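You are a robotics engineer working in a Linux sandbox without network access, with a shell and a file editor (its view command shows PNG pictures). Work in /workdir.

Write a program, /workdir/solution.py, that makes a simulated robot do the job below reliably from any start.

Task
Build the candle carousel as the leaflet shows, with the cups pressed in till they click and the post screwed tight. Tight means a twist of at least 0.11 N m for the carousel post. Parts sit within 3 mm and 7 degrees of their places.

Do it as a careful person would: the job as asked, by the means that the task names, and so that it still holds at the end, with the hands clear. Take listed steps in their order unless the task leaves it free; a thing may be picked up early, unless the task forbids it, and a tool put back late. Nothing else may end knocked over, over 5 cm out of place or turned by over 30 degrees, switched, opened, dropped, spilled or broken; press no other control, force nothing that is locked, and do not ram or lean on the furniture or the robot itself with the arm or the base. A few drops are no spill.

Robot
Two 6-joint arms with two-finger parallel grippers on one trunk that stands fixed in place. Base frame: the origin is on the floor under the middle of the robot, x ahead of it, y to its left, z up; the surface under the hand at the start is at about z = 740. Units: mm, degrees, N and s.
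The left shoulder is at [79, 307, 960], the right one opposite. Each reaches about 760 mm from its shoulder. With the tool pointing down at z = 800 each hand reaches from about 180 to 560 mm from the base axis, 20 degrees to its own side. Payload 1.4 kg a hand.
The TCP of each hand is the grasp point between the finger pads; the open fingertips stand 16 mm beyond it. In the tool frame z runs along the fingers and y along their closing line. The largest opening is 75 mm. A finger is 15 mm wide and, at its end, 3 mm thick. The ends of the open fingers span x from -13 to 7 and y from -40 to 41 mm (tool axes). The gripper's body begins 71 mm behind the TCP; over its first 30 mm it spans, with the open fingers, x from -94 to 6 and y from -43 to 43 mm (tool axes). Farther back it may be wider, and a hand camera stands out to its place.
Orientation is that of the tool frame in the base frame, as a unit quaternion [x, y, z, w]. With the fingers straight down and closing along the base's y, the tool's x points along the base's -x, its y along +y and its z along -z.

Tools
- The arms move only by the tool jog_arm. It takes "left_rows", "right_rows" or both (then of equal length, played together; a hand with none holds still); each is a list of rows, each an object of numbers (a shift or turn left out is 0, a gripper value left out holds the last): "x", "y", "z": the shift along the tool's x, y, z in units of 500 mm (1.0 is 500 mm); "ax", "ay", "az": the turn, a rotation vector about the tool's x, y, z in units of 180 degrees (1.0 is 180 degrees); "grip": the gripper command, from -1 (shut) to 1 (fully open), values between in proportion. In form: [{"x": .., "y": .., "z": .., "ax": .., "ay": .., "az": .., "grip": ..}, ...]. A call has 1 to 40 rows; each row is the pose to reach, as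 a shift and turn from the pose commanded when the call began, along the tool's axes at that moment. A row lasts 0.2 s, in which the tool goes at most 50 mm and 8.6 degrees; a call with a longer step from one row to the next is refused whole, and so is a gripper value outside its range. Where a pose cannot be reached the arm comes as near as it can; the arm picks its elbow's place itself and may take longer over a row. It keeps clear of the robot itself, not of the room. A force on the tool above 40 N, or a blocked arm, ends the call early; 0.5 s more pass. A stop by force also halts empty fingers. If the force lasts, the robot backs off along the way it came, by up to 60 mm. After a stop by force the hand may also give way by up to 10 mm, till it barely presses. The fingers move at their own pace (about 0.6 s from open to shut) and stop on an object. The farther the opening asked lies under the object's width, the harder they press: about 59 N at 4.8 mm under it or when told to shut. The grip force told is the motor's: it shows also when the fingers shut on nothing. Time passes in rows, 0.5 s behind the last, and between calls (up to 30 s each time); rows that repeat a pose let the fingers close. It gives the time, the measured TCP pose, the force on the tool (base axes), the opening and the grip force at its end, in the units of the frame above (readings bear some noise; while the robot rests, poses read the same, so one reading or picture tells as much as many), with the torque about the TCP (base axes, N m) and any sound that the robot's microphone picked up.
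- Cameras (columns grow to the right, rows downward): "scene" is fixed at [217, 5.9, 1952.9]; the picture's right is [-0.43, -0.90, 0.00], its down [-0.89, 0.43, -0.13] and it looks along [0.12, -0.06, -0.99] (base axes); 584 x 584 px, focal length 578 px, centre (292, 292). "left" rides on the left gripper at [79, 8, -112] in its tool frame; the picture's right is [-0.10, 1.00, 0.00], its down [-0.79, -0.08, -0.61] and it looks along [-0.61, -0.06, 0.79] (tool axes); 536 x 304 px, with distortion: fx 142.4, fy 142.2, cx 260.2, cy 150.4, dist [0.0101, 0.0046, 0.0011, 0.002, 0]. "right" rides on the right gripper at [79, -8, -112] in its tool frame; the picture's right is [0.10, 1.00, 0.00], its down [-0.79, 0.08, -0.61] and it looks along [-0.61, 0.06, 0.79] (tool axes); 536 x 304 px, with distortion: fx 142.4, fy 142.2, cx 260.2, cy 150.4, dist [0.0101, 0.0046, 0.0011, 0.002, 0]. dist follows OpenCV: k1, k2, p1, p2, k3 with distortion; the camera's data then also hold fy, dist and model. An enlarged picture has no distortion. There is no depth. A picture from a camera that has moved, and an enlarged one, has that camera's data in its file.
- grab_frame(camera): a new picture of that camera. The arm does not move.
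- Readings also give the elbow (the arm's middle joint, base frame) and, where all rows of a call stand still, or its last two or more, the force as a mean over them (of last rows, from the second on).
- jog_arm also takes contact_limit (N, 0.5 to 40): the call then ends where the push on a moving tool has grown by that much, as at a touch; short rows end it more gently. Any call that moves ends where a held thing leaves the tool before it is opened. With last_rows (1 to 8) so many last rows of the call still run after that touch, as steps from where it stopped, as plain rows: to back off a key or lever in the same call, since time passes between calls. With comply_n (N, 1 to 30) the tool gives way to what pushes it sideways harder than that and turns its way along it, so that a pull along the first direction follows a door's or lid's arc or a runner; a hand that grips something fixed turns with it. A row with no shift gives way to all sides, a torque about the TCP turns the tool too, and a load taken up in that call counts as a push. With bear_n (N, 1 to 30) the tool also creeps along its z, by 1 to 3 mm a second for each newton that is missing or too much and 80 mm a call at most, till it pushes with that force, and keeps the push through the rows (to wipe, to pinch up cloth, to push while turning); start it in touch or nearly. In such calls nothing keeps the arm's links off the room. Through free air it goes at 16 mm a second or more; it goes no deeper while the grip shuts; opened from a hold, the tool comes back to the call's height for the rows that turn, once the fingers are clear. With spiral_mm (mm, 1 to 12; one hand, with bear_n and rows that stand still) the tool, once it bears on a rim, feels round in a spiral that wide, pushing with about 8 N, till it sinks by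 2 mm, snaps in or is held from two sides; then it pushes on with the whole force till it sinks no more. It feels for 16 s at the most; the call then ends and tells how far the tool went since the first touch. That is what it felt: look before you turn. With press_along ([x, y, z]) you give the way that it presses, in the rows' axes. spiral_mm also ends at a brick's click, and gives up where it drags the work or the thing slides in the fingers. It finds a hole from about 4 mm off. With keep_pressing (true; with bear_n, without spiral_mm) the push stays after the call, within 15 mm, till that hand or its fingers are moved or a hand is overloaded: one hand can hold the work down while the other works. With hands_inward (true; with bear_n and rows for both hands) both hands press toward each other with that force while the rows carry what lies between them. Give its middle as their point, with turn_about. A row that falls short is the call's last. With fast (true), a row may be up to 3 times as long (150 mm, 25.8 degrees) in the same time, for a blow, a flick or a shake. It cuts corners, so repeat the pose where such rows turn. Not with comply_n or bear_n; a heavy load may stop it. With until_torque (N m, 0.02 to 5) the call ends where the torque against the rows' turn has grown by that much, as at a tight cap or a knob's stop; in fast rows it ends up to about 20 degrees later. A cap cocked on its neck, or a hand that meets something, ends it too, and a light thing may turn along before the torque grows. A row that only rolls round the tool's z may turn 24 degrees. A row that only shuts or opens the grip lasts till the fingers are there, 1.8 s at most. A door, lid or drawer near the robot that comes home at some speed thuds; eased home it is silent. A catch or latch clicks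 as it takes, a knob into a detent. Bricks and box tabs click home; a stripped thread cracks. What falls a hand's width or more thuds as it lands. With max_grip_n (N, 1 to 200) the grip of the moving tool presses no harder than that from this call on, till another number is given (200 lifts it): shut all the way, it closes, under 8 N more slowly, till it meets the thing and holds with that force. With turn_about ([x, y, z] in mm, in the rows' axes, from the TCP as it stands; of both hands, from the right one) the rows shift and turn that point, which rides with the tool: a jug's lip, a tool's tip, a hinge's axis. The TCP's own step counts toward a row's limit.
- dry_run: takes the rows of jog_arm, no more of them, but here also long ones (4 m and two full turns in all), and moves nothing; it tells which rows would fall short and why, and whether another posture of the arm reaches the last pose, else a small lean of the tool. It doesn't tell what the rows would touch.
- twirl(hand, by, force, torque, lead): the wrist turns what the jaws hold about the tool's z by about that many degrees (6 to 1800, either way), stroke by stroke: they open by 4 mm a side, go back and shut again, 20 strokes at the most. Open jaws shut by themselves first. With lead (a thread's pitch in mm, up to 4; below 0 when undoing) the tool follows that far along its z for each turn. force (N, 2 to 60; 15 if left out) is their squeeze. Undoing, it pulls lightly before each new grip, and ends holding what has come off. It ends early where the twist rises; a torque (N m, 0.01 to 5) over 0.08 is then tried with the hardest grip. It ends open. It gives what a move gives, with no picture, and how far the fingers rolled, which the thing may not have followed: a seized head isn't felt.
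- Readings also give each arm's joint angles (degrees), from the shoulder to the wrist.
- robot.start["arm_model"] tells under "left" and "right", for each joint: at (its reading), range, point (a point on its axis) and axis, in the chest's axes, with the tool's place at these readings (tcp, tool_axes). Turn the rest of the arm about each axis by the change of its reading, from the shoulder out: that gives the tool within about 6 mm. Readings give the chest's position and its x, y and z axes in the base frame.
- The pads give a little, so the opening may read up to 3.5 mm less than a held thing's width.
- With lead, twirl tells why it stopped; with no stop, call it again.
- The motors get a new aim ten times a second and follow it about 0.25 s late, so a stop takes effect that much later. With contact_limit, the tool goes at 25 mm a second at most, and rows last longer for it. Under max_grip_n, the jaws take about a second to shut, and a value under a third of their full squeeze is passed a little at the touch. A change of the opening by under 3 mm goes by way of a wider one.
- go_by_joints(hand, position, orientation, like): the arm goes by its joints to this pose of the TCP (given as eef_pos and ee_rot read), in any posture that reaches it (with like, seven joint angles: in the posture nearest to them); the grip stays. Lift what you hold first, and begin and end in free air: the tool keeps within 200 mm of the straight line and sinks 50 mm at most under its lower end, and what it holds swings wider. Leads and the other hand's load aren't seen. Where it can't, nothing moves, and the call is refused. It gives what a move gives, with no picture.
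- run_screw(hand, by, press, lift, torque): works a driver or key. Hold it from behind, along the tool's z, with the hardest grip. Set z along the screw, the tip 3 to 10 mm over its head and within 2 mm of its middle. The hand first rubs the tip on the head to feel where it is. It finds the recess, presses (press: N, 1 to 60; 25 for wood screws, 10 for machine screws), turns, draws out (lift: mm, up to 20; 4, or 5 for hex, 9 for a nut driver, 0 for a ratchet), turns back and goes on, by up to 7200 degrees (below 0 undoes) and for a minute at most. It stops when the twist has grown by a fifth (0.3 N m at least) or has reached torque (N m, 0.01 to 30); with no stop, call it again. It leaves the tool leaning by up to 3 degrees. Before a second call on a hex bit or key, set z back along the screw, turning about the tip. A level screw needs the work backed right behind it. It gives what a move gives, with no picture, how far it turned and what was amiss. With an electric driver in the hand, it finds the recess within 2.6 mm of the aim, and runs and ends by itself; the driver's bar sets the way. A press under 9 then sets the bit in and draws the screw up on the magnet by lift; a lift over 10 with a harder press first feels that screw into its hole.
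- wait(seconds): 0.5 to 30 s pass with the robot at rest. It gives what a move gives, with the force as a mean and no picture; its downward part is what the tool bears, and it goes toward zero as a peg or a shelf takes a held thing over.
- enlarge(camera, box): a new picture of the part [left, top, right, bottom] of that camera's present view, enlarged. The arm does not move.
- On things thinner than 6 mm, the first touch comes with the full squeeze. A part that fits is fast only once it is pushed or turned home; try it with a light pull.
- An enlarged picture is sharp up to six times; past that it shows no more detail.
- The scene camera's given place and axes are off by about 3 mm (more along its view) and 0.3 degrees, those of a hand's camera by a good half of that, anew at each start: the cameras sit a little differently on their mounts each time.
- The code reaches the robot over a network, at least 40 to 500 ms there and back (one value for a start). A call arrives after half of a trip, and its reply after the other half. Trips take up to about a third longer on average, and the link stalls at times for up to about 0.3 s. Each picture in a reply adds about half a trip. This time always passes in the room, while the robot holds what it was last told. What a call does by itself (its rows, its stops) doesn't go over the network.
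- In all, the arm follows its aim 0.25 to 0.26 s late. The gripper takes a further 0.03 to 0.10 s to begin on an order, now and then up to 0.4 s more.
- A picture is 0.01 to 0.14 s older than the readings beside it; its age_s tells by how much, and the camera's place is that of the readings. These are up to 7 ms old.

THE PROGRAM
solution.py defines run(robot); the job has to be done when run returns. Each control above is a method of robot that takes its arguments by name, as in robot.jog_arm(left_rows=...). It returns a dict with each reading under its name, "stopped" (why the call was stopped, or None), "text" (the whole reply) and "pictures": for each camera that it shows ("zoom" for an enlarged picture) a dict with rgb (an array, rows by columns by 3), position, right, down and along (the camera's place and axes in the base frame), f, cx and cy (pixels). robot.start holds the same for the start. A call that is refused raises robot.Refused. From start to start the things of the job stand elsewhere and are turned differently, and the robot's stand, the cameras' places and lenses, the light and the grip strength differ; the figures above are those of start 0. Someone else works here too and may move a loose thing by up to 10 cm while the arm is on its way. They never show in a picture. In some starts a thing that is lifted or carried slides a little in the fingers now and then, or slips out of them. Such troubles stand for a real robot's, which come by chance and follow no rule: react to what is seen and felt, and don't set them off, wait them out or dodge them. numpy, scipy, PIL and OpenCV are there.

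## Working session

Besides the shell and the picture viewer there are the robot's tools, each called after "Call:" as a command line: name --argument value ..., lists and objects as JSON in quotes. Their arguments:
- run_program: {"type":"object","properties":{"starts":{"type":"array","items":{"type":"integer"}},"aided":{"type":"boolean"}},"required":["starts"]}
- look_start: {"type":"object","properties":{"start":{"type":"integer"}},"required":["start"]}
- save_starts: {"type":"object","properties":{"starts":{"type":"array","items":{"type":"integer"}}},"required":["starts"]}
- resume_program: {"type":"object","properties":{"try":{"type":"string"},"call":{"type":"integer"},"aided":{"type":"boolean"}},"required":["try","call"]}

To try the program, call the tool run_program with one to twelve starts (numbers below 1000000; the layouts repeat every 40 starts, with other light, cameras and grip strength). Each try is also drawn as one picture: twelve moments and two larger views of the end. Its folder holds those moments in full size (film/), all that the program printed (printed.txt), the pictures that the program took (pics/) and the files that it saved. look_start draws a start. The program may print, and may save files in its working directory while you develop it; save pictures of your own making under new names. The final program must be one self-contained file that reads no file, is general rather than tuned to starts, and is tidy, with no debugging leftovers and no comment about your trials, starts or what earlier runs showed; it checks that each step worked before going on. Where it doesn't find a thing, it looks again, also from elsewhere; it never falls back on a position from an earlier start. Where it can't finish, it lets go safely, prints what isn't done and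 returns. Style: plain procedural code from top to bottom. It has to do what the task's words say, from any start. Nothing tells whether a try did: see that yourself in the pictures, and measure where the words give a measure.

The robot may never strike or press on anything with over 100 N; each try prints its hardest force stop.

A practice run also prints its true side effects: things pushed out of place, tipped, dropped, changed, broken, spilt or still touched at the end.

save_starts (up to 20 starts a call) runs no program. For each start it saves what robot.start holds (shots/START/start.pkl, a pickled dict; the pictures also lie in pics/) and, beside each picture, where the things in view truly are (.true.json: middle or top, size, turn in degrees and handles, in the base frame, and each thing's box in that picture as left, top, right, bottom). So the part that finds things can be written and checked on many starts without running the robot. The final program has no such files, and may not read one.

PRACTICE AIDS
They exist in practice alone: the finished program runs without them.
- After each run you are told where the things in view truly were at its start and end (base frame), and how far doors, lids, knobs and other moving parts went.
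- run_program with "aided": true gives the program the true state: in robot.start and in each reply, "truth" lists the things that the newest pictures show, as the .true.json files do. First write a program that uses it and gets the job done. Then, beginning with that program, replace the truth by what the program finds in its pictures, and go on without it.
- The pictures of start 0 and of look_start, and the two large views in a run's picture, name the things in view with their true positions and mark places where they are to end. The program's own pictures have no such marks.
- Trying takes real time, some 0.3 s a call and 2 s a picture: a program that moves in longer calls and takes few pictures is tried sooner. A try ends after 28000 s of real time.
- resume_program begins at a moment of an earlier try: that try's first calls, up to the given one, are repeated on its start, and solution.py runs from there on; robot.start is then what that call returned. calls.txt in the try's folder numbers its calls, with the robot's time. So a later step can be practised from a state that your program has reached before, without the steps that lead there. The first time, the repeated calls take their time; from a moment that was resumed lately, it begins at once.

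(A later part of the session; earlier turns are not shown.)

```bash
cd /workdir && cat src/5_survey.py dev.py
```

```text
# ---------------------------------------------------------------- finding the things

def resting(height, pitch=0.0, roll=0.0):
    return shift(z=TABLE + height) @ turn(Y, pitch) @ turn(X, roll)


ALL_ROUND = np.arange(0.0, 360, 12)
# How each kind can lie on the table, the likeliest way first, and the turns that look different.
RESTING = {
    "base": [(resting(BASE_HEIGHT), np.arange(0.0, 90, 7.5))],
    "full rack": [(resting(0), np.arange(0.0, 360, 6))],
    "candle rack": [(resting(0), np.arange(0.0, 360, 6))],
    "vane rack": [(resting(0), np.arange(0.0, 180, 4))],
    "hub": [(resting(17), np.arange(0.0, 60, 7.5)), (resting(26.4, 143), ALL_ROUND[::2]), (resting(27, 180), [0])],
    "cup": [(resting(12), [0]), (resting(16, 180), [0]), (resting(13.3, 45.5), ALL_ROUND[::2]),
            (resting(16.1, 116), ALL_ROUND[::2])],
    "candle": [(resting(6.5, 90), ALL_ROUND), (resting(0), [0])],
    "post": [(resting(10, 90), np.arange(0.0, 360, 6)), (resting(0), [0])],
    "vane": [(resting(*way), ALL_ROUND) for way in ((6.2, -4.2, -76.9), (7, -8.3, 90), (18.5, 6.7, 144.5), (26, 0, 0),
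                                                    (11.5, 11, 10), (12, -20, -35), (22, 15, -70), (7, -8.3, -90))],
}
# The colour that gives each kind away, its height, its least area, how far it may lie from the middle,
# and how well the model must fit for a find.
CLUES = {"base": ("brown", 20, 7000, 45, 0.5), "hub": ("brown", 20, 1500, 25, 0.55), "cup": ("brass", 15, 150, 18, 0.55),
         "candle": ("red", 8, 150, 25, 0.68), "post": ("wood", 10, 1000, 50, 0.68), "vane": ("steel", 15, 130, 32, 0.7),
         **dict.fromkeys(("full rack", "candle rack", "vane rack"), ("wood", 25, 2500, 90, 0.55))}
GOOD_FIT = 0.5      # enough where a thing is expected


def corners_of(thing):
    return put(thing["pose"], MODELS[thing["kind"]]["corners"])


def resting_ways(kind, place, around):
    """How a thing of this kind may lie at a place: only vanes and what has fallen lie in more than one way."""
    if kind not in state["fallen"] and kind != "vane":
        return RESTING[kind][:1]
    levels = [0.0] + [height for support, height in (("base", BASE_HEIGHT), ("vane rack", 26), ("candle rack", 28))
                      if kind in state["fallen"] and model_gaps(place[None, :, None], np.zeros(1), placed(
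                          [thing for thing in around if thing["kind"] == support]))[0] < 20]
    return [(shift(z=level) @ rest, yaws) for level in levels for rest, yaws in RESTING[kind]]


def recognise(kind, picture, place, around, reach=None, ways=None):
    """The pose and quality of the best fitting thing of this kind near a place."""
    model, best = MODELS[kind], (None, 0.0)
    for rank, (rest, yaws) in enumerate(ways or resting_ways(kind, place, around)):
        turns = turn(Z, np.array(yaws, float))
        middles = put(turns @ rest, [model["middle"]])[:, 0]
        poses = shift(*(on_level(picture, project(picture, [place])[0], middles[0, 2]) - middles).T) @ turns @ rest
        loose = (3, 1.5, 1.5) if tilt_of(rest) < 1 and kind != "base" else (8, 6, 6)
        spread, search = (15, 15, *loose, 15), 2.5 + model["radius"] / 12
        for guess in match(model, poses, picture, reach or CLUES[kind][3], around)[:2]:
            pose, quality = fit(model, guess, picture, spread, search, around)
            if kind in ("base", "hub") and tilt_of(pose) < 15 and 0.3 < quality < 0.85:
                pose, quality = max((fit(model, turned, picture, spread, search / 2, around) for turned in pose @ turns),
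                                    key=lambda result: result[1])
            if quality - 0.05 * (rank > 0) > best[1]:
                best = pose, quality - 0.05 * (rank > 0)
        if best[1] > 0.85:
            break
    return best


def collect(kind, count, pictures):
    """Add things of one kind that the pictures show, the best seen first, till there are this many."""
    colour, height, area, _, sure = CLUES[kind]
    clues = [(pixels, place, picture) for picture in pictures for pixels, place in patches(picture, colour, height, area)]
    found = []
    for _, place, picture in sorted(clues, key=lambda clue: -clue[0])[:40]:
        if all(norm(place - seen) > 22 or merit < 0.55 for merit, _, seen in found):
            pose, quality = recognise(kind, picture, place, things)
            if quality > sure:
                found.append((quality - 0.25 * pixel_size(picture, place), pose, place))
    model = MODELS[kind]
    for _, pose, _ in sorted(found, key=lambda entry: -entry[0]):
        middle = put(pose, [model["middle"]])[0]
        apart = all(norm(middle - middle_of(thing)) > 25 for thing in all_of(kind))
        if apart and len(all_of(kind)) < count:
            add_thing(kind, pose)
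    return len(all_of(kind)) == count


def viewpoint(hand, point, distance, unlike=()):
    """The cost and posture for seeing a point from steeply above, and otherwise than from the given postures."""
    bearing = np.degrees(np.arctan2(*(point - arm_root(hand)[:3, 3])[1::-1]))
    swing, tilt, off_axis, farther = grid(np.arange(-90, 91, 22.5), np.arange(-40, 69, 6), (10, 17, 24),
                                          (1, 1.1, 1.25, 1.45, 1.7, 2.2, 3))
    tools = pointing(bearing + swing, tilt)
    sight = (tools @ turn(Y, -off_axis))[:, :3, 2]
    tools[:, :3, 3] = point - sight * (distance * farther)[:, None] - put(tools, [state[hand]["mount"][:3, 3]])[:, 0]
    joints = joints_for(hand, tools)
    cost = np.degrees(np.arccos(-sight[:, 2])) + 50 * (farther - 1) + 0.15 * abs(swing) + 0.2 * off_axis
    for posture in unlike:
        cost += 80 * np.exp(-(norm(joints - posture, axis=1) / 70) ** 2)
    usable = np.flatnonzero(joint_room(hand, joints) > 4)
    for some in np.array_split(usable[np.argsort(cost[usable])], 1 + len(usable) // 100) if len(usable) else ():
        gaps = gaps_at(hand, joints[some], carried_by(hand), apart_from(state[hand]["load"]))
        for k in some[np.all(gaps > [20, 60 if state["floor"] == TABLE else 0], 1)]:
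            return cost[k], joints[k]
    return np.inf, np.full(6, np.nan)


def go_to(hand, joints):
    park(other_hand(hand))
    travel(hand, joints)
    return joints


def look_at(hand, point, distance, unlike=()):
    return go_to(hand, viewpoint(hand, point, distance, unlike)[1])


def table_pictures(round_number):
    """Pictures that cover the table; each round looks from other places."""
    pictures = []
    for hand in HANDS:
        for x in (230, 400, 570):
            spot = np.array([x, 280 * SIDE[hand], TABLE]) + (dice.uniform(-70, 70, 3) * [1, 1.5, 0] if round_number else 0)
            seen = state.setdefault(("seen from", hand, x), [])
            seen.append(look_at(hand, spot, 340, seen[-2:]))
            pictures += [snap(hand, spot + slab((-110, 160), ys, [0])) for ys in ((-400, 30), (-30, 400))]
    return pictures


def map_table(pictures):
    """Find the table's edges, the wall beside it and the leaflet on it, from where the table's colour shows."""
    xs, ys = np.arange(60.0, 1040, 4), np.arange(-900.0, 800, 4)
    cells = np.column_stack(grid(xs, ys, [TABLE]))
    blue = np.zeros((len(xs), len(ys)), np.float32)
    for picture in pictures:
        pixels = project(picture, cells).reshape(len(xs), len(ys), 2).astype(np.float32)
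        blue = np.maximum(blue, cv2.remap(picture["shares"]["table"] * (1 - picture["hidden"]), pixels, None,
                                          cv2.INTER_LINEAR))
    across, along = ys[(blue > 0.6).sum(0) > 35], xs[(blue > 0.6).sum(1) > 50]
    state["table"] = np.array([[min(along.min(), 170), across.min()], [along.max() + 100, across.max()]])
    state["table seen"] = np.array([[along.min(), across.min()], [along.max(), across.max()]])
    state["wall"] = across.max() + 100
    foot = np.ones((21, 121), np.float32)
    foot[10:, 8:-8] = -1
    best = []
    for yaw in np.arange(-12.0, 13, 2):
        canvas = cv2.warpAffine(np.pad(foot, ((15, 15), (0, 0))), cv2.getRotationMatrix2D((60, 25), yaw, 1), (121, 51))
        _, score, _, (column, row) = cv2.minMaxLoc(cv2.matchTemplate(blue - 0.5, canvas, cv2.TM_CCORR)[100:])
        best.append((score, xs[100 + row + 25] - 6, ys[column + 60], yaw))
    _, x, y, yaw = max(best)
    add_thing("leaflet", shift(x, y, TABLE) @ turn(Z, yaw))


def find_all(wanted, pictures):
    """Collect the wanted numbers of things; while some are missing, look again from elsewhere."""
    for round_number in range(1, 5):
        if all([len(all_of(kind)) == count or collect(kind, count, pictures) for kind, count in wanted.items()]):
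            return True
        if round_number < 4:
            pictures += table_pictures(round_number)
            pictures += [snap("scene", slab((x, x + 330), (y, y + 330), [TABLE])) for x in (150, 450)
                         for y in (-690, -380, -70, 240)] if round_number == 2 else []
    return False


# ---------------------------------------------------------------- calibration

def set_up(robot):
    state.clear()
    things.clear()
    state.update(robot=robot, reading=robot.start, wall=560.0, sightings=[], fallen=set(),
                 clicks=0, table=np.array([[90.0, -850], [1000, 700]]))
    state.update({"carried for": [], "hub turns": 0, "part": None, "last trouble": "not all parts were found"})
    for hand in HANDS:
        arm = state[hand] = dict(offsets=np.zeros(6), root=np.zeros(3), slack=np.zeros(6), push=np.zeros(6), force=None,
                                 load=None, top=None)
        arm["mount"] = arm["told mount"] = inv(tool_of(hand)) @ camera_pose(robot.start["pictures"][hand])


def calibrate_camera(hand):
    """Find where the camera really sits on the hand, from how it sees the fingertips."""
    picture = snap(hand, put(tool_of(hand), slab((-30, 6), (-48, 48), (-20, 16))))
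    picture["fingers"] = []
    model = make_model(finger_solids(opening_of(hand))[:2], step=0.8)
    guesses = picture["tool"] @ shift(*grid((-2.5, 2.5), (-2.5, 2.5), [0]))
    pose, quality = max((fit(model, guess, picture, (3, 3, 3, 0.02, 0.02, 0.02), 4, prior=picture["tool"])
                         for guess in guesses), key=lambda result: result[1])
    if quality > 0.4:
        state[hand]["mount"] = inv(pose) @ picture["eye"]
    return quality > 0.4


def solve_offsets(base):
    """Choose the offsets of the arms' joints and roots so that all sightings agree on a base that lies level.

    Someone may have moved the base between two sightings; that is assumed if it explains them far better.
    """
    hands, joints, seen = map(np.array, zip(*state["sightings"]))

    def sighted(values):
        tools = np.empty_like(seen)
        for hand, own in zip(HANDS, values[:18].reshape(2, 9)):
            tools[hands == hand] = shift(*own[6:] - state[hand]["root"]) @ tool_at(hand, joints[hands == hand] + own[:6])
        return tools @ seen

    def bases(values):
        x, y, yaw = values[18:].reshape(2, 3).T
        return shift(x, y, TABLE + BASE_HEIGHT) @ turn(Z, yaw)

    def errors(values, unmoved):
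        error = inv(bases(values))[(np.arange(len(seen)) >= unmoved).astype(int)] @ sighted(values)
        error = error @ turn(Z, -90 * np.round(yaw_of(error) / 90))
        steps = np.c_[error[:, :3, 3], Rotation.from_matrix(error[:, :3, :3]).as_rotvec(degrees=True)]
        return np.r_[3 * np.arcsinh(steps / [3, 3, 3, 1, 1, 1.3]).ravel(),
                     values[:18] / np.tile([1.5, 2, 2, 3, 3, 3, 6, 6, 5], 2)]

    start = np.ravel([np.r_[state[hand]["offsets"], state[hand]["root"]] for hand in HANDS])
    solutions = []
    for unmoved in range(len(seen)):
        ends = sighted(start)[[0, unmoved]]
        solution = least_squares(errors, np.r_[start, np.c_[ends[:, :2, 3], yaw_of(ends)].ravel()], args=(unmoved,),
                                 ftol=1e-4)
        solutions.append((solution.cost + 25 * (unmoved > 0), solution.x))
    values = min(solutions, key=lambda entry: entry[0])[1]
    log('costs', np.array([cost for cost, _ in solutions]).round())  # DEV
    for hand, own in zip(HANDS, values[:18].reshape(2, 9)):
        state[hand].update(offsets=own[:6], root=own[6:])
    base["pose"] = bases(values)[1]


def calibrate_arm(hand, base, distances):
    """Look at the base from several sides and distances, and correct the joints' readings by it."""
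    postures = [joints + state[hand]["offsets"] for side, joints, _ in state["sightings"] if side == hand]
    sighted, reach = 0, 20 if postures else 50
    for distance in distances * 2 + [340] * 2:
        postures.append(look_at(hand, base["pose"][:3, 3], max(distance, 3 * reach), postures))
        picture = snap(hand, corners_of(base), reach)
        pose, quality = recognise("base", picture, middle_of(base), others(base), reach + 25)
        reach = 15 if quality > 0.7 else 110
        if quality > 0.7:
            pose, quality = fit(MODELS["base"], pose, picture, (30, 30, 30, 10, 10, 10), 2, others(base))
            state["sightings"].append((hand, picture["joints"], inv(picture["tool"]) @ pose))
            solve_offsets(base)
            sighted += 1
        if sighted == len(distances):
            return
    if sighted < len(distances) / 2:
        raise Trouble(f"the {hand} camera does not see the base well enough")


def survey():
    """Calibrate both arms and find everything on the table."""
    things.clear()
    state["floor"] = TABLE + 232
    for hand in HANDS:
        follow(hand, [joints_of(hand) - [0, 10, 0, 0, 0, 0]])
    for hand in HANDS:
        park(hand)
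    for hand in HANDS:
        set_fingers(hand, FULL_OPENING)
        for x in (400, 300, 500):
            look_at(hand, np.array([x, 100 * SIDE[hand], TABLE]), 400)
            if calibrate_camera(hand):
                break
        else:
            raise Trouble(f"the {hand} camera does not see the fingers")
    if not find_all({"base": 1}, [snap("right", slab((280, 680), (-300, 200), [TABLE]))]):
        raise Trouble("the base was not found")
    base = all_of("base")[0]
    base["done"] = True
    for hand, distances in (("right", [340, 340, 400]), ("left", [340, 340, 400, 340]), ("right", [340])):
        calibrate_arm(hand, base, distances)
    state["floor"] = TABLE + 212
    pictures = table_pictures(0)
    map_table(pictures)
    find_all({"full rack": 1, "vane rack": 1, "hub": 1, "cup": 4, "vane": 6}, pictures)
    if not all_of("full rack"):
        raise Trouble("the rack with the candles was not found")
    rack = all_of("full rack")[0]
    rack["kind"] = "candle rack"
    for kind, seat in [("post", RACKED_POST)] + [("candle", seat) for seat in RACKED_CANDLES]:
        add_thing(kind, rack["pose"] @ seat, rack)
    state["floor"] = TABLE
    for hand in HANDS[::-1]:
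        calibrate_arm(hand, base, [220, 220, 260])


# ======== development hooks (not part of the solution)
import pickle as _pk, time as _tm, traceback as _tb, os as _os
np.set_printoptions(precision=2,suppress=True,linewidth=170)
_L=open('dev.txt','w');_D=dict(n=0,calls=0,truth={},rec=[],t0=_tm.time());_os.makedirs('ov',exist_ok=True)
def log(*a): print(f"[{_D['calls']}]",*a,file=_L,flush=True)
_print=print
def print(*a,**k):
    _print(*a,**k)
    if 'file' not in k: log('PRINT',*a)
class _Robot:
    def __init__(s,r): s.r=r;s.start=r.start;s.Refused=r.Refused;_D['truth0']=r.start.get('truth')
    def __getattr__(s,n):
        def f(**k):
            _D['calls']+=1;r=getattr(s.r,n)(**k)
            if r.get('truth'): _D['truth']=r['truth']
            if r.get('stopped'): log('STOP',n,r['stopped'])
            t=r['text']
            if n!='enlarge':
                ex=[l for l in t.split('\n') if not any(l.startswith(x) for x in('time','left_','right_','chest','left joints','right joints'))]
                if ex: log('TEXT',n,' | '.join(ex)[:400])
            return r
        return f
_develop=develop
def develop(camera,raw):
    p=_develop(camera,raw);p['rgb']=raw['rgb'];p['id']=_D['calls'];p['cam']=camera
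    _pk.dump({k:v for k,v in p.items() if k not in('shares','lab','rgb','hidden')}|dict(hidden=cv2.imencode('.png',p['hidden'])[1],things=[(t['kind'],t['pose']) for t in things],tone=state['table tone',camera],truth=_D['truth']),open(f"ov/{p['id']:04d}.pkl",'wb'))
    return p
def overlay(picture,items,name,around=()):
    im=picture['rgb'].copy()
    for model,pose in items:
        index,outline,_=visible_edges(model,pose,picture,around)
        for (u,v),o in zip(project(picture,put(pose,model['point'][index])),outline):
            im[int(v),int(u)]=(0,255,0) if o else (255,0,255)
    cv2.putText(im,name,(3,im.shape[0]-6),0,.5,(255,255,0));cv2.imwrite(f"ov/{name.split()[0]}.png",im[...,::-1])
_recognise=recognise
def recognise(kind,picture,place,*a,**k):
    pose,q=_recognise(kind,picture,place,*a,**k);_D['n']+=1
    log('recognise',kind,'pic',picture['id'],place.round(),'q %.2f'%q,'' if pose is None else (put(pose,[MODELS[kind]['middle']])[0].round(1),Rotation.from_matrix(pose[:3,:3]).as_euler('ZYX',degrees=True).round()),'t%.0f'%(_tm.time()-_D['t0']))
    if pose is not None: overlay(picture,[(MODELS[kind],pose)],f"{picture['id']:04d}_{_D['n']}_{kind.replace(' ','')} {q:.2f}")
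    return pose,q
_solve=solve_offsets
def solve_offsets(base):
    _solve(base);log('offsets',state['left']['offsets'],state['left']['root'].round(1),state['right']['offsets'],state['right']['root'].round(1),base['pose'][:2,3],'%.1f'%yaw_of(base['pose']))
_calcam=calibrate_camera
def calibrate_camera(hand):
    r=_calcam(hand);log('mount',hand,r,state[hand]['told mount'][:3,3],state[hand]['mount'][:3,3]);return r
_NAMES={'base':'carousel base','candle':'small red candle','hub':'rotor hub','vane':'rotor vane','cup':'candle cup','post':'carousel post'}
def dump_things(truth=None):
    for t in things:
        m=middle_of(t);o=''
        c=[x for x in (truth or _D['truth0'] or []) if x['name']==_NAMES.get(t['kind'],t['kind'])]
        if c: x=min(c,key=lambda x:norm(m-x['centre']));o=f"err {m-x['centre']} true yaw {x['yaw']} tilt {x['tilt']}"
        log('THING',t['kind'],m.round(1),Rotation.from_matrix(t['pose'][:3,:3]).as_euler('ZYX',degrees=True).round(),'done' if t['done'] else '',o)
def checkpoint(name): _pk.dump(({k:v for k,v in state.items() if k!='robot'},things,state['robot'].start),open(f"cp{_D['calls']}.pkl",'wb'));log('CHECKPOINT',name,'t %.0f'%state['reading']['time'],'real %.0f'%(_tm.time()-_D['t0']))
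_survey=survey
def survey():
    r=_survey();dump_things();log('table',state['table'].ravel());checkpoint('survey');return r
_fit=fit
def _watch(f,*a,**k):
    global fit
    best=[]
    def g(m,gu,p,*x,**kk):
        r=_fit(m,gu,p,*x,**kk);best.append((r[1],r[0],p,m));return r
    fit=g
    try: return f(*a,**k),best,None
    except Trouble as e: return None,best,e
    finally: fit=_fit
_find=find
def find(thing,picture,*a,**k):
    old=thing['pose'];pose,q=_find(thing,picture,*a,**k);_D['n']+=1;kind=thing['kind'].replace(' ','')
    log('see',kind,'q %.2f'%q,'at',pose[:3,3].round(1),Rotation.from_matrix(pose[:3,:3]).as_euler('ZYX',degrees=True).round(1),'d',(pose-old)[:3,3].round(1),'rot %.1f'%norm(as_step(inv(old)@pose)[3:]))
    overlay(picture,[(MODELS[thing['kind']],pose)],f"{picture['id']:04d}_{_D['n']}_{kind} {q:.2f}",others(thing));return pose,q
_sight_load=sight_load
def sight_load(hand):
    a=state[hand];old=a['in hand'];r,best,e=_watch(_sight_load,hand)
    if best:
        q,pose,p,m=max([best[0]]+[(b[0]-.03,*b[1:]) for b in best[1:]],key=lambda b:b[0]);_D['n']+=1
        log('load',a['load']['kind'],'q %.2f first %.2f'%(q,best[0][0]),'change',as_step(shift(z=-10)@a['in hand']@inv(old)@shift(z=10)).round(1),'w',opening_of(hand));overlay(p,[(m,pose)],f"{p['id']:04d}_{_D['n']}_load {q:.2f}")
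    if e: raise e
_follow=follow
def follow(hand,path,*a,**k):
    q0=joints_of(hand);s0=state[hand]['slack'].copy();r=_follow(hand,path,*a,**k);path=[q0,*path]
    _D['rec'].append((hand,q0,np.array(path[-1]),s0,state[hand]['slack'].copy(),joints_of(hand),_D['calls'],len(path)));_pk.dump(_D['rec'],open('moves.pkl','wb'))
    if _D.get('moves'): log('MOVE want',path[-1]-q0,'miss',joints_of(hand)-path[-1],'mm',(tool_of(hand)-tool_at(hand,path[-1]))[:3,3])
    return r
def resume(robot,f):
    s,t,start=_pk.load(open(f,'rb'));state.clear();state.update(s,robot=robot,reading=robot.start if 'left_eef_pos' in robot.start else s['reading']);things[:]=t;robot.start=start
    for h in HANDS: state[h].setdefault('push',np.zeros(6));state[h].setdefault('force',None)
    for t in things:
        for k,v in dict(failures=0,seat=None,unsure=False,moves=0,views=[],fast=t['done'] and t['kind'] in('post','cup')).items(): t.setdefault(k,v)
    for h in HANDS: state[h].setdefault('top',None)
    for k,v in {'clicks':0,'carried for':[],'last trouble':'','part':things[0]}.items(): state.setdefault(k,v)
    things[0]['done']=True
    state.setdefault('table seen',np.array([[200.,state['table'][0,1]],[state['table'][1,0]-100,state['table'][1,1]]]))
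    _D['calls']=int(f.split('cp')[-1][:-4])
def rd(hand,tag=''):
    r=state['reading'];log('READ',tag,tool_of(hand)[:3,3],'F',r[hand+'_contact_force'],'T',r[hand+'_torque'],'w',r[hand+'_grip_width'],r[hand+'_grasp_force'])
_run=run
def run(robot):
    robot=_Robot(robot)
    try: globals().get('experiment',_run)(robot)
    except Exception: log(_tb.format_exc());_print(_tb.format_exc()[-600:])
    log('END real %.0f s cpu %.0f s'%(_tm.time()-_D['t0'],_tm.process_time()),'rss',__import__('resource').getrusage(0).ru_maxrss//1000)
```

```bash
cd /workdir && cat src/3_vision.py sim.py
```

```text
# ---------------------------------------------------------------- pictures

# Log red/green, log blue/green and log brightness, each against the table's.
COLOURS = {"table": (0.0, 0.0, -0.1), "dark": (0.19, -0.2, -0.6), "white": (0.21, -0.27, 0.35),
           "wood": (0.34, -0.5, 0.3), "brown": (0.44, -0.44, -0.15), "brass": (0.43, -1.05, -0.1),
           "red": (1.05, -0.12, -0.3)}
GREY = np.array([0.18, -0.19])
GRIPPER_BODY = [slab((-94, 6), (-62, 62), (-101, -55)), lathe((32, -160), (32, -101)) - [44, 0, 0]]


def colour_shares(camera, rgb):
    """For each pixel, how likely it is to show each of the colours."""
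    log = np.log(cv2.GaussianBlur(rgb.astype(np.float32), (0, 0), 0.8) + 6)
    tone = np.dstack([log[..., 0] - log[..., 1], log[..., 2] - log[..., 1], log.mean(2)])
    blue = tone[..., 1] - tone[..., 0] > 0.22
    if blue.mean() > 0.1 or ("table tone", camera) not in state:
        state["table tone", camera] = np.median(tone[blue], 0)
    tone -= state["table tone", camera]
    likelihood = {"steel": 0.0}
    for colour, (red, blue, light) in COLOURS.items():
        way = np.array([red, blue]) - GREY
        strength = norm(way)
        way /= strength
        spread = 0.03 + 0.2 * strength, 0.025 + 0.06 * strength, 0.45
        a, b = tone[..., 0] - red, tone[..., 1] - blue
        distance = ((a * way[0] + b * way[1]) / spread[0]) ** 2 + ((b * way[0] - a * way[1]) / spread[1]) ** 2
        distance += ((tone[..., 2] - light) / spread[2]) ** 2
        likelihood[colour] = (1 + distance / 8) ** -5.5 / np.prod(spread)
    total = sum(likelihood.values())
    shares = {colour: (value / total).astype(np.float32) for colour, value in likelihood.items()}
    shares["steel"] = shares["dark"] + shares["white"]
    return shares


def camera_pose(raw):
    axes = Rotation.from_matrix(np.column_stack([raw["right"], raw["down"], raw["along"]]))
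    return pose_of(axes.as_matrix(), raw["position"])


def project(picture, points):
    seen = put(inv(picture["eye"]), points)
    return seen[..., :2] / np.maximum(seen[..., 2:], 5.0) * picture["f"] + picture["centre"]


def on_level(picture, pixel, height):
    """Where the ray through a pixel meets a level plane."""
    ray = picture["eye"][:3, :3] @ np.r_[(pixel - picture["centre"]) / picture["f"], 1]
    return picture["eye"][:3, 3] + ray * (height - picture["eye"][2, 3]) / min(ray[2], -0.02)


def pixel_size(picture, point):
    return max(put(inv(picture["eye"]), [point])[0, 2], 20.0) / picture["f"]


def fill(canvas, pixels, value):
    outline = cv2.convexHull(np.round(np.clip(pixels - 0.5, -4000, 4000) * 8).astype(np.int32))
    cv2.fillConvexPoly(canvas, outline, value, cv2.LINE_8, 3)


def develop(camera, raw):
    """Prepare an enlarged picture: the camera's true pose, the colours and what the hand hides."""
    picture = dict(eye=camera_pose(raw), f=raw["f"], centre=np.array([raw["cx"], raw["cy"]]), fingers=[],
                   shares=colour_shares(camera, raw["rgb"]), hidden=np.zeros(raw["rgb"].shape[:2], np.uint8),
                   lab=cv2.GaussianBlur(cv2.cvtColor(raw["rgb"].astype(np.float32) / 255, cv2.COLOR_RGB2Lab),
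                                        (0, 0), 0.8))
    if camera in HANDS:
        arm = state[camera]
        picture["joints"] = joints_for(camera, shift(*arm["root"]) @ picture["eye"] @ inv(arm["told mount"]))
        picture["tool"] = tool_at(camera, picture["joints"] + arm["offsets"])
        picture["eye"] = picture["tool"] @ arm["mount"]
        for corners in [solid[0] for solid in finger_solids(opening_of(camera))] + GRIPPER_BODY:
            corners = put(picture["tool"], corners)
            picture["fingers"].append(ConvexHull(corners).equations)
            fill(picture["hidden"], project(picture, corners), 1)
    shelf = SHELF["point"][SHELF["solid"] == 0]
    shelf = shelf[put(inv(picture["eye"]), shelf)[:, 2] > 20]
    if len(shelf):
        fill(picture["hidden"], project(picture, shelf), 1)
    return picture


def snap(camera, points, margin=8.0):
    """An enlarged picture that takes in the given points."""
    native = state["robot"].start["pictures"][camera]
    eye = tool_of(camera) @ state[camera]["mount"] if camera in HANDS else camera_pose(native)
    view = dict(eye=eye, f=native["f"], centre=np.array([native["cx"], native["cy"]]))
    size = np.array(native["rgb"].shape[1::-1], float)
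    pixels = np.clip(project(view, points), 0, size)
    half = np.ptp(pixels, axis=0) / 2 + margin / pixel_size(view, np.mean(points, 0))
    half = size / 2 * np.clip(np.max(2 * half / size), 1 / 6, 0.8)
    middle = np.clip((pixels.min(0) + pixels.max(0)) / 2, half, size - half)
    box = [round(float(value), 1) for value in (*(middle - half), *(middle + half))]
    return develop(camera, state["robot"].enlarge(camera=camera, box=box)["pictures"]["zoom"])


# ---------------------------------------------------------------- fitting a model to the edges in a picture

def behind(planes, eye, points, grow):
    """Which points a convex solid, grown a little, hides from the eye."""
    height = points @ planes[:, :3].T + planes[:, 3] - grow
    rate = (eye - points) @ planes[:, :3].T
    cross = -height / np.where(abs(rate) < 1e-9, 1e-9, rate)
    return np.min(np.where(rate >= 0, cross, 1), 1) > np.max(np.where(rate < 0, cross, 0), 1) + 1e-4


def visible_edges(model, pose, picture, around):
    """The model's edge points that the picture shows, which of them are outline, and the outline's share in view."""
    eye = picture["eye"][:3, 3]
    own_eye = put(inv(pose), [eye])[0]
    front = [np.sum((own_eye - model["point"]) * model[face], 1) > 0 for face in ("first", "second")]
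    outline = front[0] != front[1]
    crease = (np.sum(model["first"] * model["second"], 1) < 0.8) | (model["solid"] < 0)
    index = np.flatnonzero(outline | front[0] & crease)
    for number, planes in enumerate(model["planes"]):
        own = np.maximum(model["solid"][index], 0) == number
        index = index[own | ~behind(planes, own_eye, model["point"][index], -0.05)]
    whole = outline[index].sum()
    pixels = project(picture, put(pose, model["point"][index]))
    index = index[np.all((pixels > 3) & (pixels < np.array(picture["hidden"].shape[::-1]) - 3), 1)]
    for planes in picture["fingers"]:
        index = index[~behind(planes, eye, put(pose, model["point"][index]), 1.0)]
    ray = put(pose, [model["middle"]])[0] - eye
    for thing in around:
        other, way = MODELS[thing["kind"]], middle_of(thing) - eye
        if norm(way - ray * np.clip(way @ ray / (ray @ ray), 0, 1)) < other["radius"] + model["radius"]:
            into = inv(thing["pose"])
            for planes in other["planes"]:
                index = index[~behind(planes, put(into, [eye])[0], put(into @ pose, model["point"][index]), 0.5)]
    return index, outline[index], outline[index].sum() / max(whole, 1)


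def find_edges(model, pose, picture, index, outline, reach):
    """Look across each edge point for the picture's edge: how far off it lies (mm), and how clear it is."""
    points = put(pose, model["point"][index])
    sight = points - picture["eye"][:3, 3]
    across = np.cross(model["along"][index] @ pose[:3, :3].T, sight)
    across /= norm(across, axis=1, keepdims=True) + 1e-9
    outward = (model["first"] + model["second"])[index] @ pose[:3, :3].T
    across *= np.where(np.sum(across * outward, 1) < 0, -1, 1)[:, None]
    pixels = project(picture, points)
    normal = project(picture, points + model["along"][index] @ pose[:3, :3].T * 0.01) - pixels
    normal = normal[:, ::-1] * [1, -1] / (norm(normal, axis=1, keepdims=True) + 1e-12)
    per_mm = np.sum((project(picture, points + across * 0.01) - pixels) * normal, 1) * 100
    normal *= np.sign(per_mm)[:, None]
    steps = np.arange(-np.ceil(reach) - 2, np.ceil(reach) + 2.1, 0.5)
    lines = (pixels[:, None] + normal[:, None] * steps[:, None] - 0.5).astype(np.float32)

    def sample(image):
        return cv2.remap(image, lines, None, cv2.INTER_LINEAR, borderMode=cv2.BORDER_REPLICATE)

    lab = sample(picture["lab"])
    slope = norm(lab[:, 2:] - lab[:, :-2], axis=2)
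    before, here, after = slope[:, 2:-4], slope[:, 3:-3], slope[:, 4:-2]
    clear = np.minimum(here / 6, 1) * (here >= before) * (here >= after)
    colours = np.array([colour for _, colour in model["solids"]])[model["solid"][index]]
    for colour in set(colours):
        own, rows = sample(picture["shares"][colour]), outline & (colours == colour)
        clear[rows] *= np.minimum((0.2 + own[rows, :-8]) * (1.4 - own[rows, 8:]), 1)
    hole = model["solid"][index] < 0
    inward = np.sum(across * (model["along"][index] @ turn(Z, 90)[:3, :3].T @ pose[:3, :3].T), 1)
    darker = (lab[:, :-8, 0] - lab[:, 8:, 0]) * np.sign(inward)[:, None]
    clear[hole] *= np.clip(darker[hole] / 8, 0, 1)
    best = np.argmax(clear * np.exp(-(steps[4:-4] / reach) ** 2), 1)
    before, here, after, clear = (a[np.arange(len(best)), best] for a in (before, here, after, clear))
    offset = steps[4:-4][best] + np.clip(0.25 * (before - after) / np.minimum(before - 2 * here + after, -1e-6), -1, 1)
    return points, across, offset / np.maximum(abs(per_mm), 1e-6), clear


def fit(model, guess, picture, spread, reach, around=(), axes=None, prior=None):
    """Move a model onto its edges in the picture, from up to reach mm off; gives its pose and a quality of 0 to 1.

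    The spread tells how far it may shift along and turn about the given axes, away from the prior pose.
    """
    prior = guess if prior is None else prior
    middle = put(guess, [model["middle"]])[0]
    axes = shift(*middle) if axes is None else axes
    pixel = pixel_size(picture, middle)
    lever = np.eye(6)
    lever[:3, 3:] = np.radians(np.cross(axes[:3, 3] - guess[:3, 3], np.eye(3)))
    to_axes = np.kron(np.eye(2), axes[:3, :3].T) @ lever / np.array(spread, float)[:, None]
    firm = to_axes.T @ to_axes
    pose, quality = guess, 0.0
    for search in np.r_[np.geomspace(max(reach / pixel, 2.5), 2.5, 6), 2.0, 2.0]:
        index, outline, share = visible_edges(model, pose, picture, around)
        if outline.sum() < 8:
            return pose, 0.0
        points, across, offset, clear = find_edges(model, pose, picture, index, outline, search)
        jacobian = np.c_[across, np.radians(np.cross(points - pose[:3, 3], across))]
        back = np.r_[prior[:3, 3] - pose[:3, 3], as_step(prior @ inv(pose))[3:]]
        noise = np.hypot(0.15, 0.2 * search * pixel)
        trust = clear * model["length"][index] / 4 * np.where(outline | (model["solid"][index] < 0), 1, 0.3)
        step = np.zeros(6)
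        for width in (3, 2, 1.5, 1.5):
            weight = trust / noise ** 2 / (1 + ((offset - jacobian @ step) / (width * noise)) ** 2) ** 2
            step = np.linalg.solve(jacobian.T @ (jacobian * weight[:, None]) + firm,
                                   jacobian.T @ (weight * offset) + firm @ back)
        pose = pose_of(from_step(step)[:3, :3] @ pose[:3, :3], pose[:3, 3] + step[:3])
        hit = np.minimum(clear * 3, 1) * (abs(offset - jacobian @ step) < max(0.9 * pixel, 0.45))
        counted = model["length"][index] * (outline | (model["solid"][index] < 0))
        quality = hit @ counted / counted.sum() * min(1.0, share / 0.25)
    return pose, quality


# ---------------------------------------------------------------- searching a picture for a shape

def match(model, poses, picture, reach, around=()):
    """Slide each of the poses level by up to reach mm, to where its colours fit best; best poses first."""
    middles = put(poses, [model["middle"]])[:, 0]
    pixel = pixel_size(picture, middles.mean(0))
    shrink = max(1.0, model["radius"] / pixel / 28)
    corners = project(picture, put(poses, model["corners"])) / shrink
    border = int(np.ceil(reach / pixel / shrink))
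    low = np.floor(corners.min((0, 1))) - 3
    size = (np.ceil(corners.max((0, 1))) + 3 - low).astype(int)
    if size.max() > 400:
        return []
    warp = np.c_[np.eye(2) / shrink, border - low + 0.5 / shrink - 0.5]
    hidden = picture["hidden"].copy()
    colours = sorted({colour for _, colour in model["solids"]})
    for thing in around:
        for points, colour in MODELS[thing["kind"]]["solids"]:
            if colour in colours and thing["kind"] != "leaflet":
                fill(hidden, project(picture, put(thing["pose"], points)), 1)

    def window(image):
        image = cv2.GaussianBlur(image * (1 - hidden), (0, 0), 0.4 * shrink)
        return cv2.warpAffine(image, warp, tuple(size + 2 * border))

    shares = picture["shares"]
    own = sum(shares[colour] for colour in colours if colour != "steel")
    gains = [window(shares[colour] - 0.3 - 0.7 * shares["table"]) for colour in colours] + [window(-0.7 * own)]
    gains += [window(0.3 - own)] if len(model["holes"]) else []
    ends = np.cumsum([len(points) for points, _ in model["solids"]])[:-1]
    found = []
    for pose, middle, pixels in zip(poses, middles, corners - low):
        labels = np.zeros(size[::-1], np.uint8)
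        depths = [norm(put(pose, points).mean(0) - picture["eye"][:3, 3]) for points, _ in model["solids"]]
        pieces = np.split(pixels, ends)
        for k in np.argsort(depths)[::-1]:
            fill(labels, pieces[k], 1 + colours.index(model["solids"][k][1]))
        labels[(cv2.dilate(labels, np.ones((5, 5))) > 0) & (labels == 0)] = len(colours) + 1
        if pose[:3, 2] @ (picture["eye"][:3, 3] - middle) > 0:
            for hole in model["holes"]:
                fill(labels, project(picture, put(pose, hole[-1])) / shrink - low, len(colours) + 2)
        score = sum(cv2.matchTemplate(gain, (labels == 1 + k).astype(np.float32), cv2.TM_CCORR)
                    for k, gain in enumerate(gains))
        _, best, _, place = cv2.minMaxLoc(score)
        pixel_found = project(picture, [middle])[0] + (np.array(place) - border) * shrink
        found.append((best, shift(*(on_level(picture, pixel_found, middle[2]) - middle)) @ pose))
    return [pose for _, pose in sorted(found, key=lambda entry: -entry[0])]


def patches(picture, colour, height, least_area):
    """The patches of one colour on the table that no known thing explains, as pixel count and place."""
    hidden = picture["hidden"].copy()
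    for thing in things:
        for points, _ in MODELS[thing["kind"]]["solids"]:
            fill(hidden, project(picture, put(thing["pose"], points)), 1)
    mask = (picture["shares"][colour] > 0.5) & (cv2.dilate(hidden, np.ones((5, 5))) == 0)
    mask = cv2.morphologyEx(mask.astype(np.uint8), cv2.MORPH_OPEN, np.ones((3, 3)))
    _, _, stats, centres = cv2.connectedComponentsWithStats(mask)
    found = []
    for pixels, centre in zip(stats[1:, cv2.CC_STAT_AREA], centres[1:]):
        place = on_level(picture, centre + 0.5, TABLE + height)
        on_table = np.all((place[:2] > state["table"][0]) & (place[:2] < state["table"][1]))
        if on_table and pixels * pixel_size(picture, place) ** 2 > least_area:
            found.append((pixels, place))
    return found
"""kinematic stand-in for the robot with fake perception: finds planner dead ends.  python sim.py first last [drop p] [move p]"""
import os;os.environ['OMP_NUM_THREADS']=os.environ['OPENBLAS_NUM_THREADS']='1'
exec(open('/workdir/off.py').read())
import traceback
W=[];S={};START=pickle.load(open('/workdir/shots/9/start.pkl','rb'))
def log(*a): print(f"[{S['calls']}]",*a,file=S['log'],flush=True)
def checkpoint(name):
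    if 0: pickle.dump(({k:v for k,v in state.items() if k!='robot'},things,START),open(f"/tmp/sim/cp{S['seed']}_{S['calls']}.pkl",'wb'))
def print(*a,**k):
    import builtins
    if 'file' in k: builtins.print(*a,**k)
    else: S['said']=a[0]
def noise(mm,deg): return from_step(np.r_[R.normal(0,mm,3),R.normal(0,deg,3)])
def riders(t): return [t]+[r for o in W if o['on'] is t for r in riders(o)]
def move_true(t,pose):
    c=pose@inv(t['pose'])
    for r in riders(t): r['pose']=c@r['pose']
def gap_true(kind,pose,rest):
    b=part_balls(kind,np.eye(4));return model_gaps(centres_of(pose,b),b[:,3],placed(rest),40)[0]
def layout():
    W.clear();U=R.uniform;b=np.array([U(355,600),U(-175,70)]);left=b[1]+U(585,655);front=min(U(100,270),b[0]-220)
    def add(kind,make,gap=12):
        for _ in range(500):
            p=make();c=put(p,MODELS[kind]['corners'])
            if c[:,0].min()>max(front+20,150) and c[:,1].max()<left-30 and c[:,1].min()>left-1230 and gap_true(kind,p,W)>gap and (kind not in PARTS or min(norm(c.mean(0)[:2]-[60,300*s]) for s in(1,-1))<675): break
        W.append(dict(kind=kind,pose=p,on=None,fast=False));return W[-1]
    at=lambda x,y,yaw,rest:shift(x,y)@turn(Z,yaw)@rest
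    add('base',lambda:at(*b,U(0,360),resting(20)));add('leaflet',lambda:at(max(b[0]+U(160,320),610),b[1]+U(-90,90),U(-5,5),resting(0)))
    c=add('candle rack',lambda:at(np.clip(b[0]+U(-100,120),330,580),b[1]+U(170,350),U(-115,-65),resting(0)),20)
    v=add('vane rack',lambda:at(np.clip(b[0]+U(-80,100),330,560),b[1]-U(240,400),U(85,97),resting(0)),20)
    add('hub',lambda:at(b[0]-U(30,200),b[1]-U(40,360),U(0,360),resting(17)),20)
    for _ in range(4): add('cup',lambda:at(c['pose'][0,3]+U(-230,190),c['pose'][1,3]+U(-420,200),0,resting(12)),20)
    for k in range(6):
        r=R.random() if k==0 else 1
        if r<.35: W.append(dict(kind='vane',pose=v['pose']@shift(50.*R.integers(6)-125,0,25.6)@turn(Z,R.choice([90,-90]))@DROOP,on=None,fast=False));continue
        rest=RESTING['vane'][2 if r<.45 else 0][0]
        add('vane',lambda:at(v['pose'][0,3]+U(-220,130),v['pose'][1,3]+U(-220,330),U(0,360),rest)@shift(-32))
    for kind,seat in [('post',RACKED_POST)]+[('candle',s) for s in RACKED_CANDLES]: W.append(dict(kind=kind,pose=c['pose']@seat,on=c,fast=False))
    S['table']=np.array([[front,left-1260],[front+700,left]])
class Robot:
    start=START
    class Refused(Exception): pass
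def call(control,**k): S['calls']+=1;return state['reading']
def seats_true(t):
    if t['kind'] not in PARTS: return []
    p=PARTS[t['kind']];return [(s,s['pose']@seat) for s in W if s['kind']==p['support'] and (s['on'] or s['kind']=='base') for seat in p['seats']]
def seat_under(t):
    for s,g in seats_true(t):
        e=inv(g)@t['pose']
        if norm(e[:2,3])<14 and -30<e[2,3]<PARTS[t['kind']]['depth'] and tilt_of(e)<9 and (t['kind']!='vane' or abs(yaw_of(e))<9): return s,g,e[2,3]
def fall(t,wild=False):
    kind=t['kind'];ways=[r for r,_ in RESTING[kind]][:3 if kind=='vane' else 9];up=t['pose'][2,:3]
    if kind in('post','candle') and tilt_of(t['pose'])>8 or wild and kind in('post','candle'): rest=ways[0]
    elif wild: rest=ways[R.choice(len(ways))] if R.random()<.5 else ways[0]
    elif kind=='vane' and 15<tilt_of(t['pose'])<40: rest=ways[0]
    else: rest=max(ways,key=lambda r:r[2,:3]@up)
    axis=2 if kind in('post','candle') and abs(rest[2,2])<.5 else 0
    head=lambda p:np.degrees(np.arctan2(p[1,axis],p[0,axis]))
    for k in range(300):
        p=turn(Z,head(t['pose'])-head(rest)+R.normal(0,90 if wild else 1.5))@rest;m=middle_of(t)+R.normal(0,40 if wild else 1+k/10,3)
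        p=shift(*(m-put(p,[MODELS[kind]['middle']])[0])[:2])@p
        if gap_true(kind,p,[o for o in W if not any(o is r for r in riders(t))])>-1: break
    move_true(t,p)
def let_go(hand,wild=False):
    t=S['held'].pop(hand)[0];u=None if wild else seat_under(t)
    if S.get('turning'): u=(*seats_true(t)[0],0);S['turning']=False
    if t['kind']=='base' : move_true(t,shift(*t['pose'][:2,3],760)@turn(Z,yaw_of(t['pose'])));return
    if u and u[2]<3.5:
        s,g,_=u;p=g@(DROOP if t['kind']=='vane' else turn(Z,yaw_of(inv(g)@t['pose'])));t['on']=s
        if t['kind']=='post': p=p@shift(z=-4.5*min(S['screwed']/1080,1));t['fast']=S['screwed']>=1080
        move_true(t,p)
    else:
        low=corners_of(t)[:,2].min()-TABLE
        if low>14: S['events'].append(f"drop-{t['kind']}");log('SIM dropped',t['kind'],low)
        t['on']=None;fall(t,low>25)
def set_width(hand,w): state['reading']=dict(state['reading']);state['reading'][hand+'_grip_width']=w
def set_fingers(hand,opening,squeeze=200):
    S['calls']+=1
    if opening>0:
        if hand in S['held']: let_go(hand)
        set_width(hand,min(opening,75));return opening
    tool=tool_of(hand);pad=put(tool,slab((-4,0,4),(-4,0,4),(4,8,12,15)))
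    c=[t for t in W if t['kind'] in GRASPS and model_gaps(pad.T[None],np.zeros(len(pad)),placed([t]))[0]<0]
    if not c: set_width(hand,0.);return 0.
    t=min(c,key=lambda t:t['kind']=='base');S['picks']+=1;S['turning']=t['kind']=='post' and t['on'] is not None and t['on']['kind']=='base' and state['part']['kind']=='post' and state['part']['on'] is all_of('base')[0] and not state['part']['done']
    if t['kind']=='post' and t['fast'] and not S['turning']: t=t['on']
    in_hand=inv(tool)@t['pose'];seated=t['on'] is not None and t['kind'] in('hub','post') and t['on']['kind']!='candle rack'
    if not seated and t['kind']!='base':
        k=3 if R.random()<.12 else 1;in_hand=shift(z=10)@shift(R.normal(0,.9*k),0,R.normal(0,.8*k))@from_step(np.r_[0,0,0,R.normal(0,[.6,1.2*k,.8])])@shift(z=-10)@in_hand
    S['picks']-=seated;t['on']=None;S['held'][hand]=t,in_hand;S['jam']=None;set_width(hand,state[hand]['width']-1.2)
def follow(hand,path,pace=35.,force=None,**options):
    arm=state[hand];S['calls']+=1;path=subdivide(hand,[aim_of(hand),*path],8,3);assert np.isfinite(path).all();stopped=None
    held=S['held'].get(hand);end=path[-1];tool=tool_at(hand,end)@noise(.4,.1)
    if held and S.get('turning'):
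        turned=-sum(wrap(np.diff(yaw_of(tool_at(hand,path)@held[1]))));S['screwed']+=turned
        if S['screwed']>1080 and options: stopped='the torque grew'
    elif held:
        t=held[0];move_true(t,tool@held[1]);u=seat_under(t)
        if u:
            if S['jam'] is None: S['jam']=R.random()<.15 and state[hand]['load'] is not None
            floor=PARTS[t['kind']]['depth']*(.99 if norm((inv(u[1])@t['pose'])[:2,3])>3.2 else .6 if S['jam'] else 0)
            tool=shift(z=max(0,floor-u[2]))@tool
            if t['kind']=='cup' and (force or 0)>5 and not floor: state['clicks']+=1;t['fast']=True
        else: S['jam']=None;tool=shift(z=max(0,TABLE-corners_of(t)[:,2].min()))@tool
    b=finger_balls(opening_of(hand));tool=shift(z=max(0,TABLE-(put(tool,b[:,:3])[:,2]-b[:,3]).min()))@tool
    q=joints_for(hand,tool);q=q if np.isfinite(q).all() else end
    rest=[o for o in W if o is not S.get('ghost') and not(held and any(o is r for r in riders(held[0])))]
    if pace>15 and S['move'] and R.random()<S['move']:
        t=R.choice([o for o in rest if o['kind'] in GRASPS and not o['on'] and abs(corners_of(o)[:,2].min()-TABLE)<3 and not any(o is h[0] for h in S['held'].values())] or [None])
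        for _ in range(20 if t else 0):
            p=shift(*R.uniform(-70,70,2))@t['pose']
            if gap_true(t['kind'],p,[o for o in W if not any(o is r for r in riders(t))])>15 and 200<p[0,3]<620 and abs(p[1,3])<S['table'][1,1]-80: move_true(t,p);S['events'].append('moved-'+t['kind']);log('SIM moved',t['kind']);break
    balls=np.vstack([finger_balls(opening_of(hand)+3*bool(held)),BODY_BALLS]+([part_balls(held[0]['kind'],held[1])] if held and pace>15 else []))
    c,r=arm_balls(hand,np.vstack([path[1:-1] if force is None else np.zeros((0,6)),q]),balls)
    g=model_gaps(c,r,placed(rest),1).min()
    if g<-2.2:
        k=min(rest,key=lambda o:model_gaps(c,r,placed([o]),1).min())['kind'];S['events'].append(f'hit-{k}{g:.0f}');log('SIM hit',k,g,'pace',pace)
    set_joints(hand,q);arm.update(aim=end,force=None if stopped else force)
    if held:
        move_true(held[0],tool_of(hand)@held[1])
        if pace>15 and held[0]['kind']!='base' and state[hand]['load'] and R.random()<S['drop']:
            move_true(held[0],tool_at(hand,path[R.integers(len(path))])@held[1]);let_go(hand,True);set_width(hand,0.);stopped='the held thing left the tool'
    return stopped
def snap(camera,points,margin=8.):
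    S['calls']+=1;S['pics']+=1
    if camera not in HANDS: return dict(eye=shift(400,0,1900)@turn(X,180),f=570.,centre=np.array([600.,600]),fingers=[],hidden=np.zeros((1200,1200),np.uint8))
    tool=tool_of(camera)
    return dict(tool=tool,eye=tool@state[camera]['mount'],f=142.,centre=np.array([260.,150]),hidden=np.zeros((304,536),np.uint8),
                fingers=[ConvexHull(put(tool,c)).equations for c in [s[0] for s in finger_solids(opening_of(camera))]+GRIPPER_BODY])
def share(t,picture):
    k=(id(t),t['pose'].tobytes())
    if k not in picture: picture[k]=visible_edges(MODELS[t['kind']],t['pose'],picture,[o for o in W if o is not t])[2]
    return picture[k]
def alike(t,guess):
    kind=t['kind']
    if kind=='vane': return t['pose']
    period={'base':90,'hub':60,'candle rack':360,'vane rack':180}.get(kind,.01)
    return t['pose']@turn(Z,period*np.round(yaw_of(inv(t['pose'])@guess)/period))
def fit(model,guess,picture,spread,reach,around=(),axes=None,prior=None):
    kind=[k for k,m in MODELS.items() if m is model][0]
    for t in W:
        if t['kind']==kind:
            p=alike(t,guess)
            if norm(put(p,model['corners'])-put(guess,model['corners']),axis=1).mean()<reach+3: return p@noise(.3,.25),.9*min(1,share(t,picture)/.25)
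    return guess,.2
def unexplained(kind,around): return [t for t in W if t['kind']==kind and all(norm(middle_of(t)-middle_of(o))>9 for o in around if o['kind']==kind)]
def recognise(kind,picture,place,around,reach=None,ways=None):
    for t in sorted(unexplained(kind,around),key=lambda t:norm(middle_of(t)-place)):
        ups=[r[2,:3] for r,_ in ways];up=t['pose'][2,:3]
        if abs(middle_of(t)-place)[:2].max()<reach+8 and share(t,picture)>.3 and max(u@up if kind=='vane' else np.cos(np.arccos(np.clip(u[2],-1,1))-np.arccos(np.clip(up[2],-1,1))) for u in ups)>.95:
            S['yaw',kind]=t;return alike(t,shift(*place)@ways[0][0])@noise(1,.5),.9
    return None,0.
def collect(kind,count,pictures):
    for t in unexplained(kind,things):
        if len(all_of(kind))<count and not t['on'] and any(share(t,p)>.5 for p in pictures): add_thing(kind,t['pose']@noise(2,1))
    return len(all_of(kind))==count
def match_riders(thing,picture):
    t=[t for t in W if t['kind']==thing['kind']][0]
    if norm(middle_of(t)-middle_of(thing))>10 or share(t,picture)<.15: return False
    e=yaw_of(inv(thing['pose'])@alike(t,thing['pose']));relocate(thing,thing['pose']@turn(Z,e));return True
def survey():
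    things.clear();state['floor']=TABLE;state['table seen']=S['table'].copy();state['table']=S['table'].copy();state['wall']=S['table'][1,1]+100
    for h in HANDS: set_joints(h,parked(h));state[h]['offsets']=R.normal(0,[1,1.5,1.5,2,2,2]);set_joints(h,parked(h))
    for t in W:
        n=add_thing(t['kind'],t['pose']@noise(1.5,.4) if t['kind']!='base' else t['pose'].copy(),all_of('candle rack')[0] if t['on'] else None);n['done']=t['kind']=='base'
        if t['on']: n['pose']=n['on']['pose']@inv(t['on']['pose'])@t['pose']
    log('layout',' '.join('%s:%d,%d'%(t['kind'],*middle_of(t)[:2]) for t in W if t['kind']!='candle'))
_attempt=attempt
def attempt(step,*a):
    r=_attempt(step,*a)
    if not r: S['events'].append('T:'+state['last trouble'].replace('the ','').replace(' ','_')[:34])
    if not r and 'first' not in S: S['first']=1;pickle.dump(({k:v for k,v in state.items() if k!='robot'},things,START),open(f"/tmp/sim/first{S['seed']}.pkl",'wb'))
    if S['calls']>6000: raise RuntimeError('too long')
    return r
_turn_hub=turn_hub
def turn_hub(*a): S['turns']+=1;_turn_hub(*a)
_nudge=nudge
def nudge(part):
    t=min([t for t in W if t['kind']==part['kind']],key=lambda t:norm(middle_of(t)-middle_of(part)));S['events'].append('nudge-'+part['kind']);S['ghost']=t
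    try: _nudge(part)
    finally: S['ghost']=None
    t['pose']=part['pose']@shift(*R.normal(0,5,3));t['pose']=turn(Z,0)@shift(*t['pose'][:3,3])@turn(Z,R.normal(0,12))@shift(*-t['pose'][:3,3])@t['pose'];fall(t)
def trial(seed,drop=0,move=0,keep=False):
    global R,dice
    os.makedirs('/tmp/sim',exist_ok=True);R=np.random.default_rng(seed);dice=np.random.default_rng(0);S.clear()
    S.update(seed=seed,keep=keep,calls=0,pics=0,picks=0,turns=0,screwed=0,held={},events=[],drop=drop,move=move,said='',log=open(f'/tmp/sim/{seed}.txt','w'));layout();t0=time.process_time()
    try: run(Robot())
    except Exception as e: log(traceback.format_exc());S['said']='CRASH '+repr(e)[:80]
    ok=all(t['on'] and t['on']['kind']==PARTS[t['kind']]['support'] and (t['fast'] or t['kind'] not in('post','cup')) for t in W if t['kind'] in PARTS) and not S['held']
    pickle.dump(({k:v for k,v in state.items() if k!='robot'},things,START),open(f'/tmp/sim/end{seed}.pkl','wb'));ev={}
    for e in S['events']: ev[e]=ev.get(e,0)+1
    return f"{seed} {'ok' if ok else 'FAIL'} c{S['calls']} p{S['picks']} t{S['turns']} {time.process_time()-t0:.0f}s "+' '.join(k+(f'*{n}' if n>1 else '') for k,n in ev.items())+('' if ok and S['said']=='The carousel is built.' else ' || '+S['said'][:110])
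if __name__=='__main__':
    from multiprocessing import Pool
    from functools import partial
    a=sys.argv[1:];seeds=range(*map(int,a[0].split('-'))) if '-' in a[0] else list(map(int,a[0].split(',')))
    with Pool(2) as pool:
        for line in pool.imap_unordered(partial(trial,drop=float(a[1]) if a[1:] else 0,move=float(a[2]) if a[2:] else 0,keep=len(seeds)<5),seeds): print(line,file=sys.stdout,flush=True)
```

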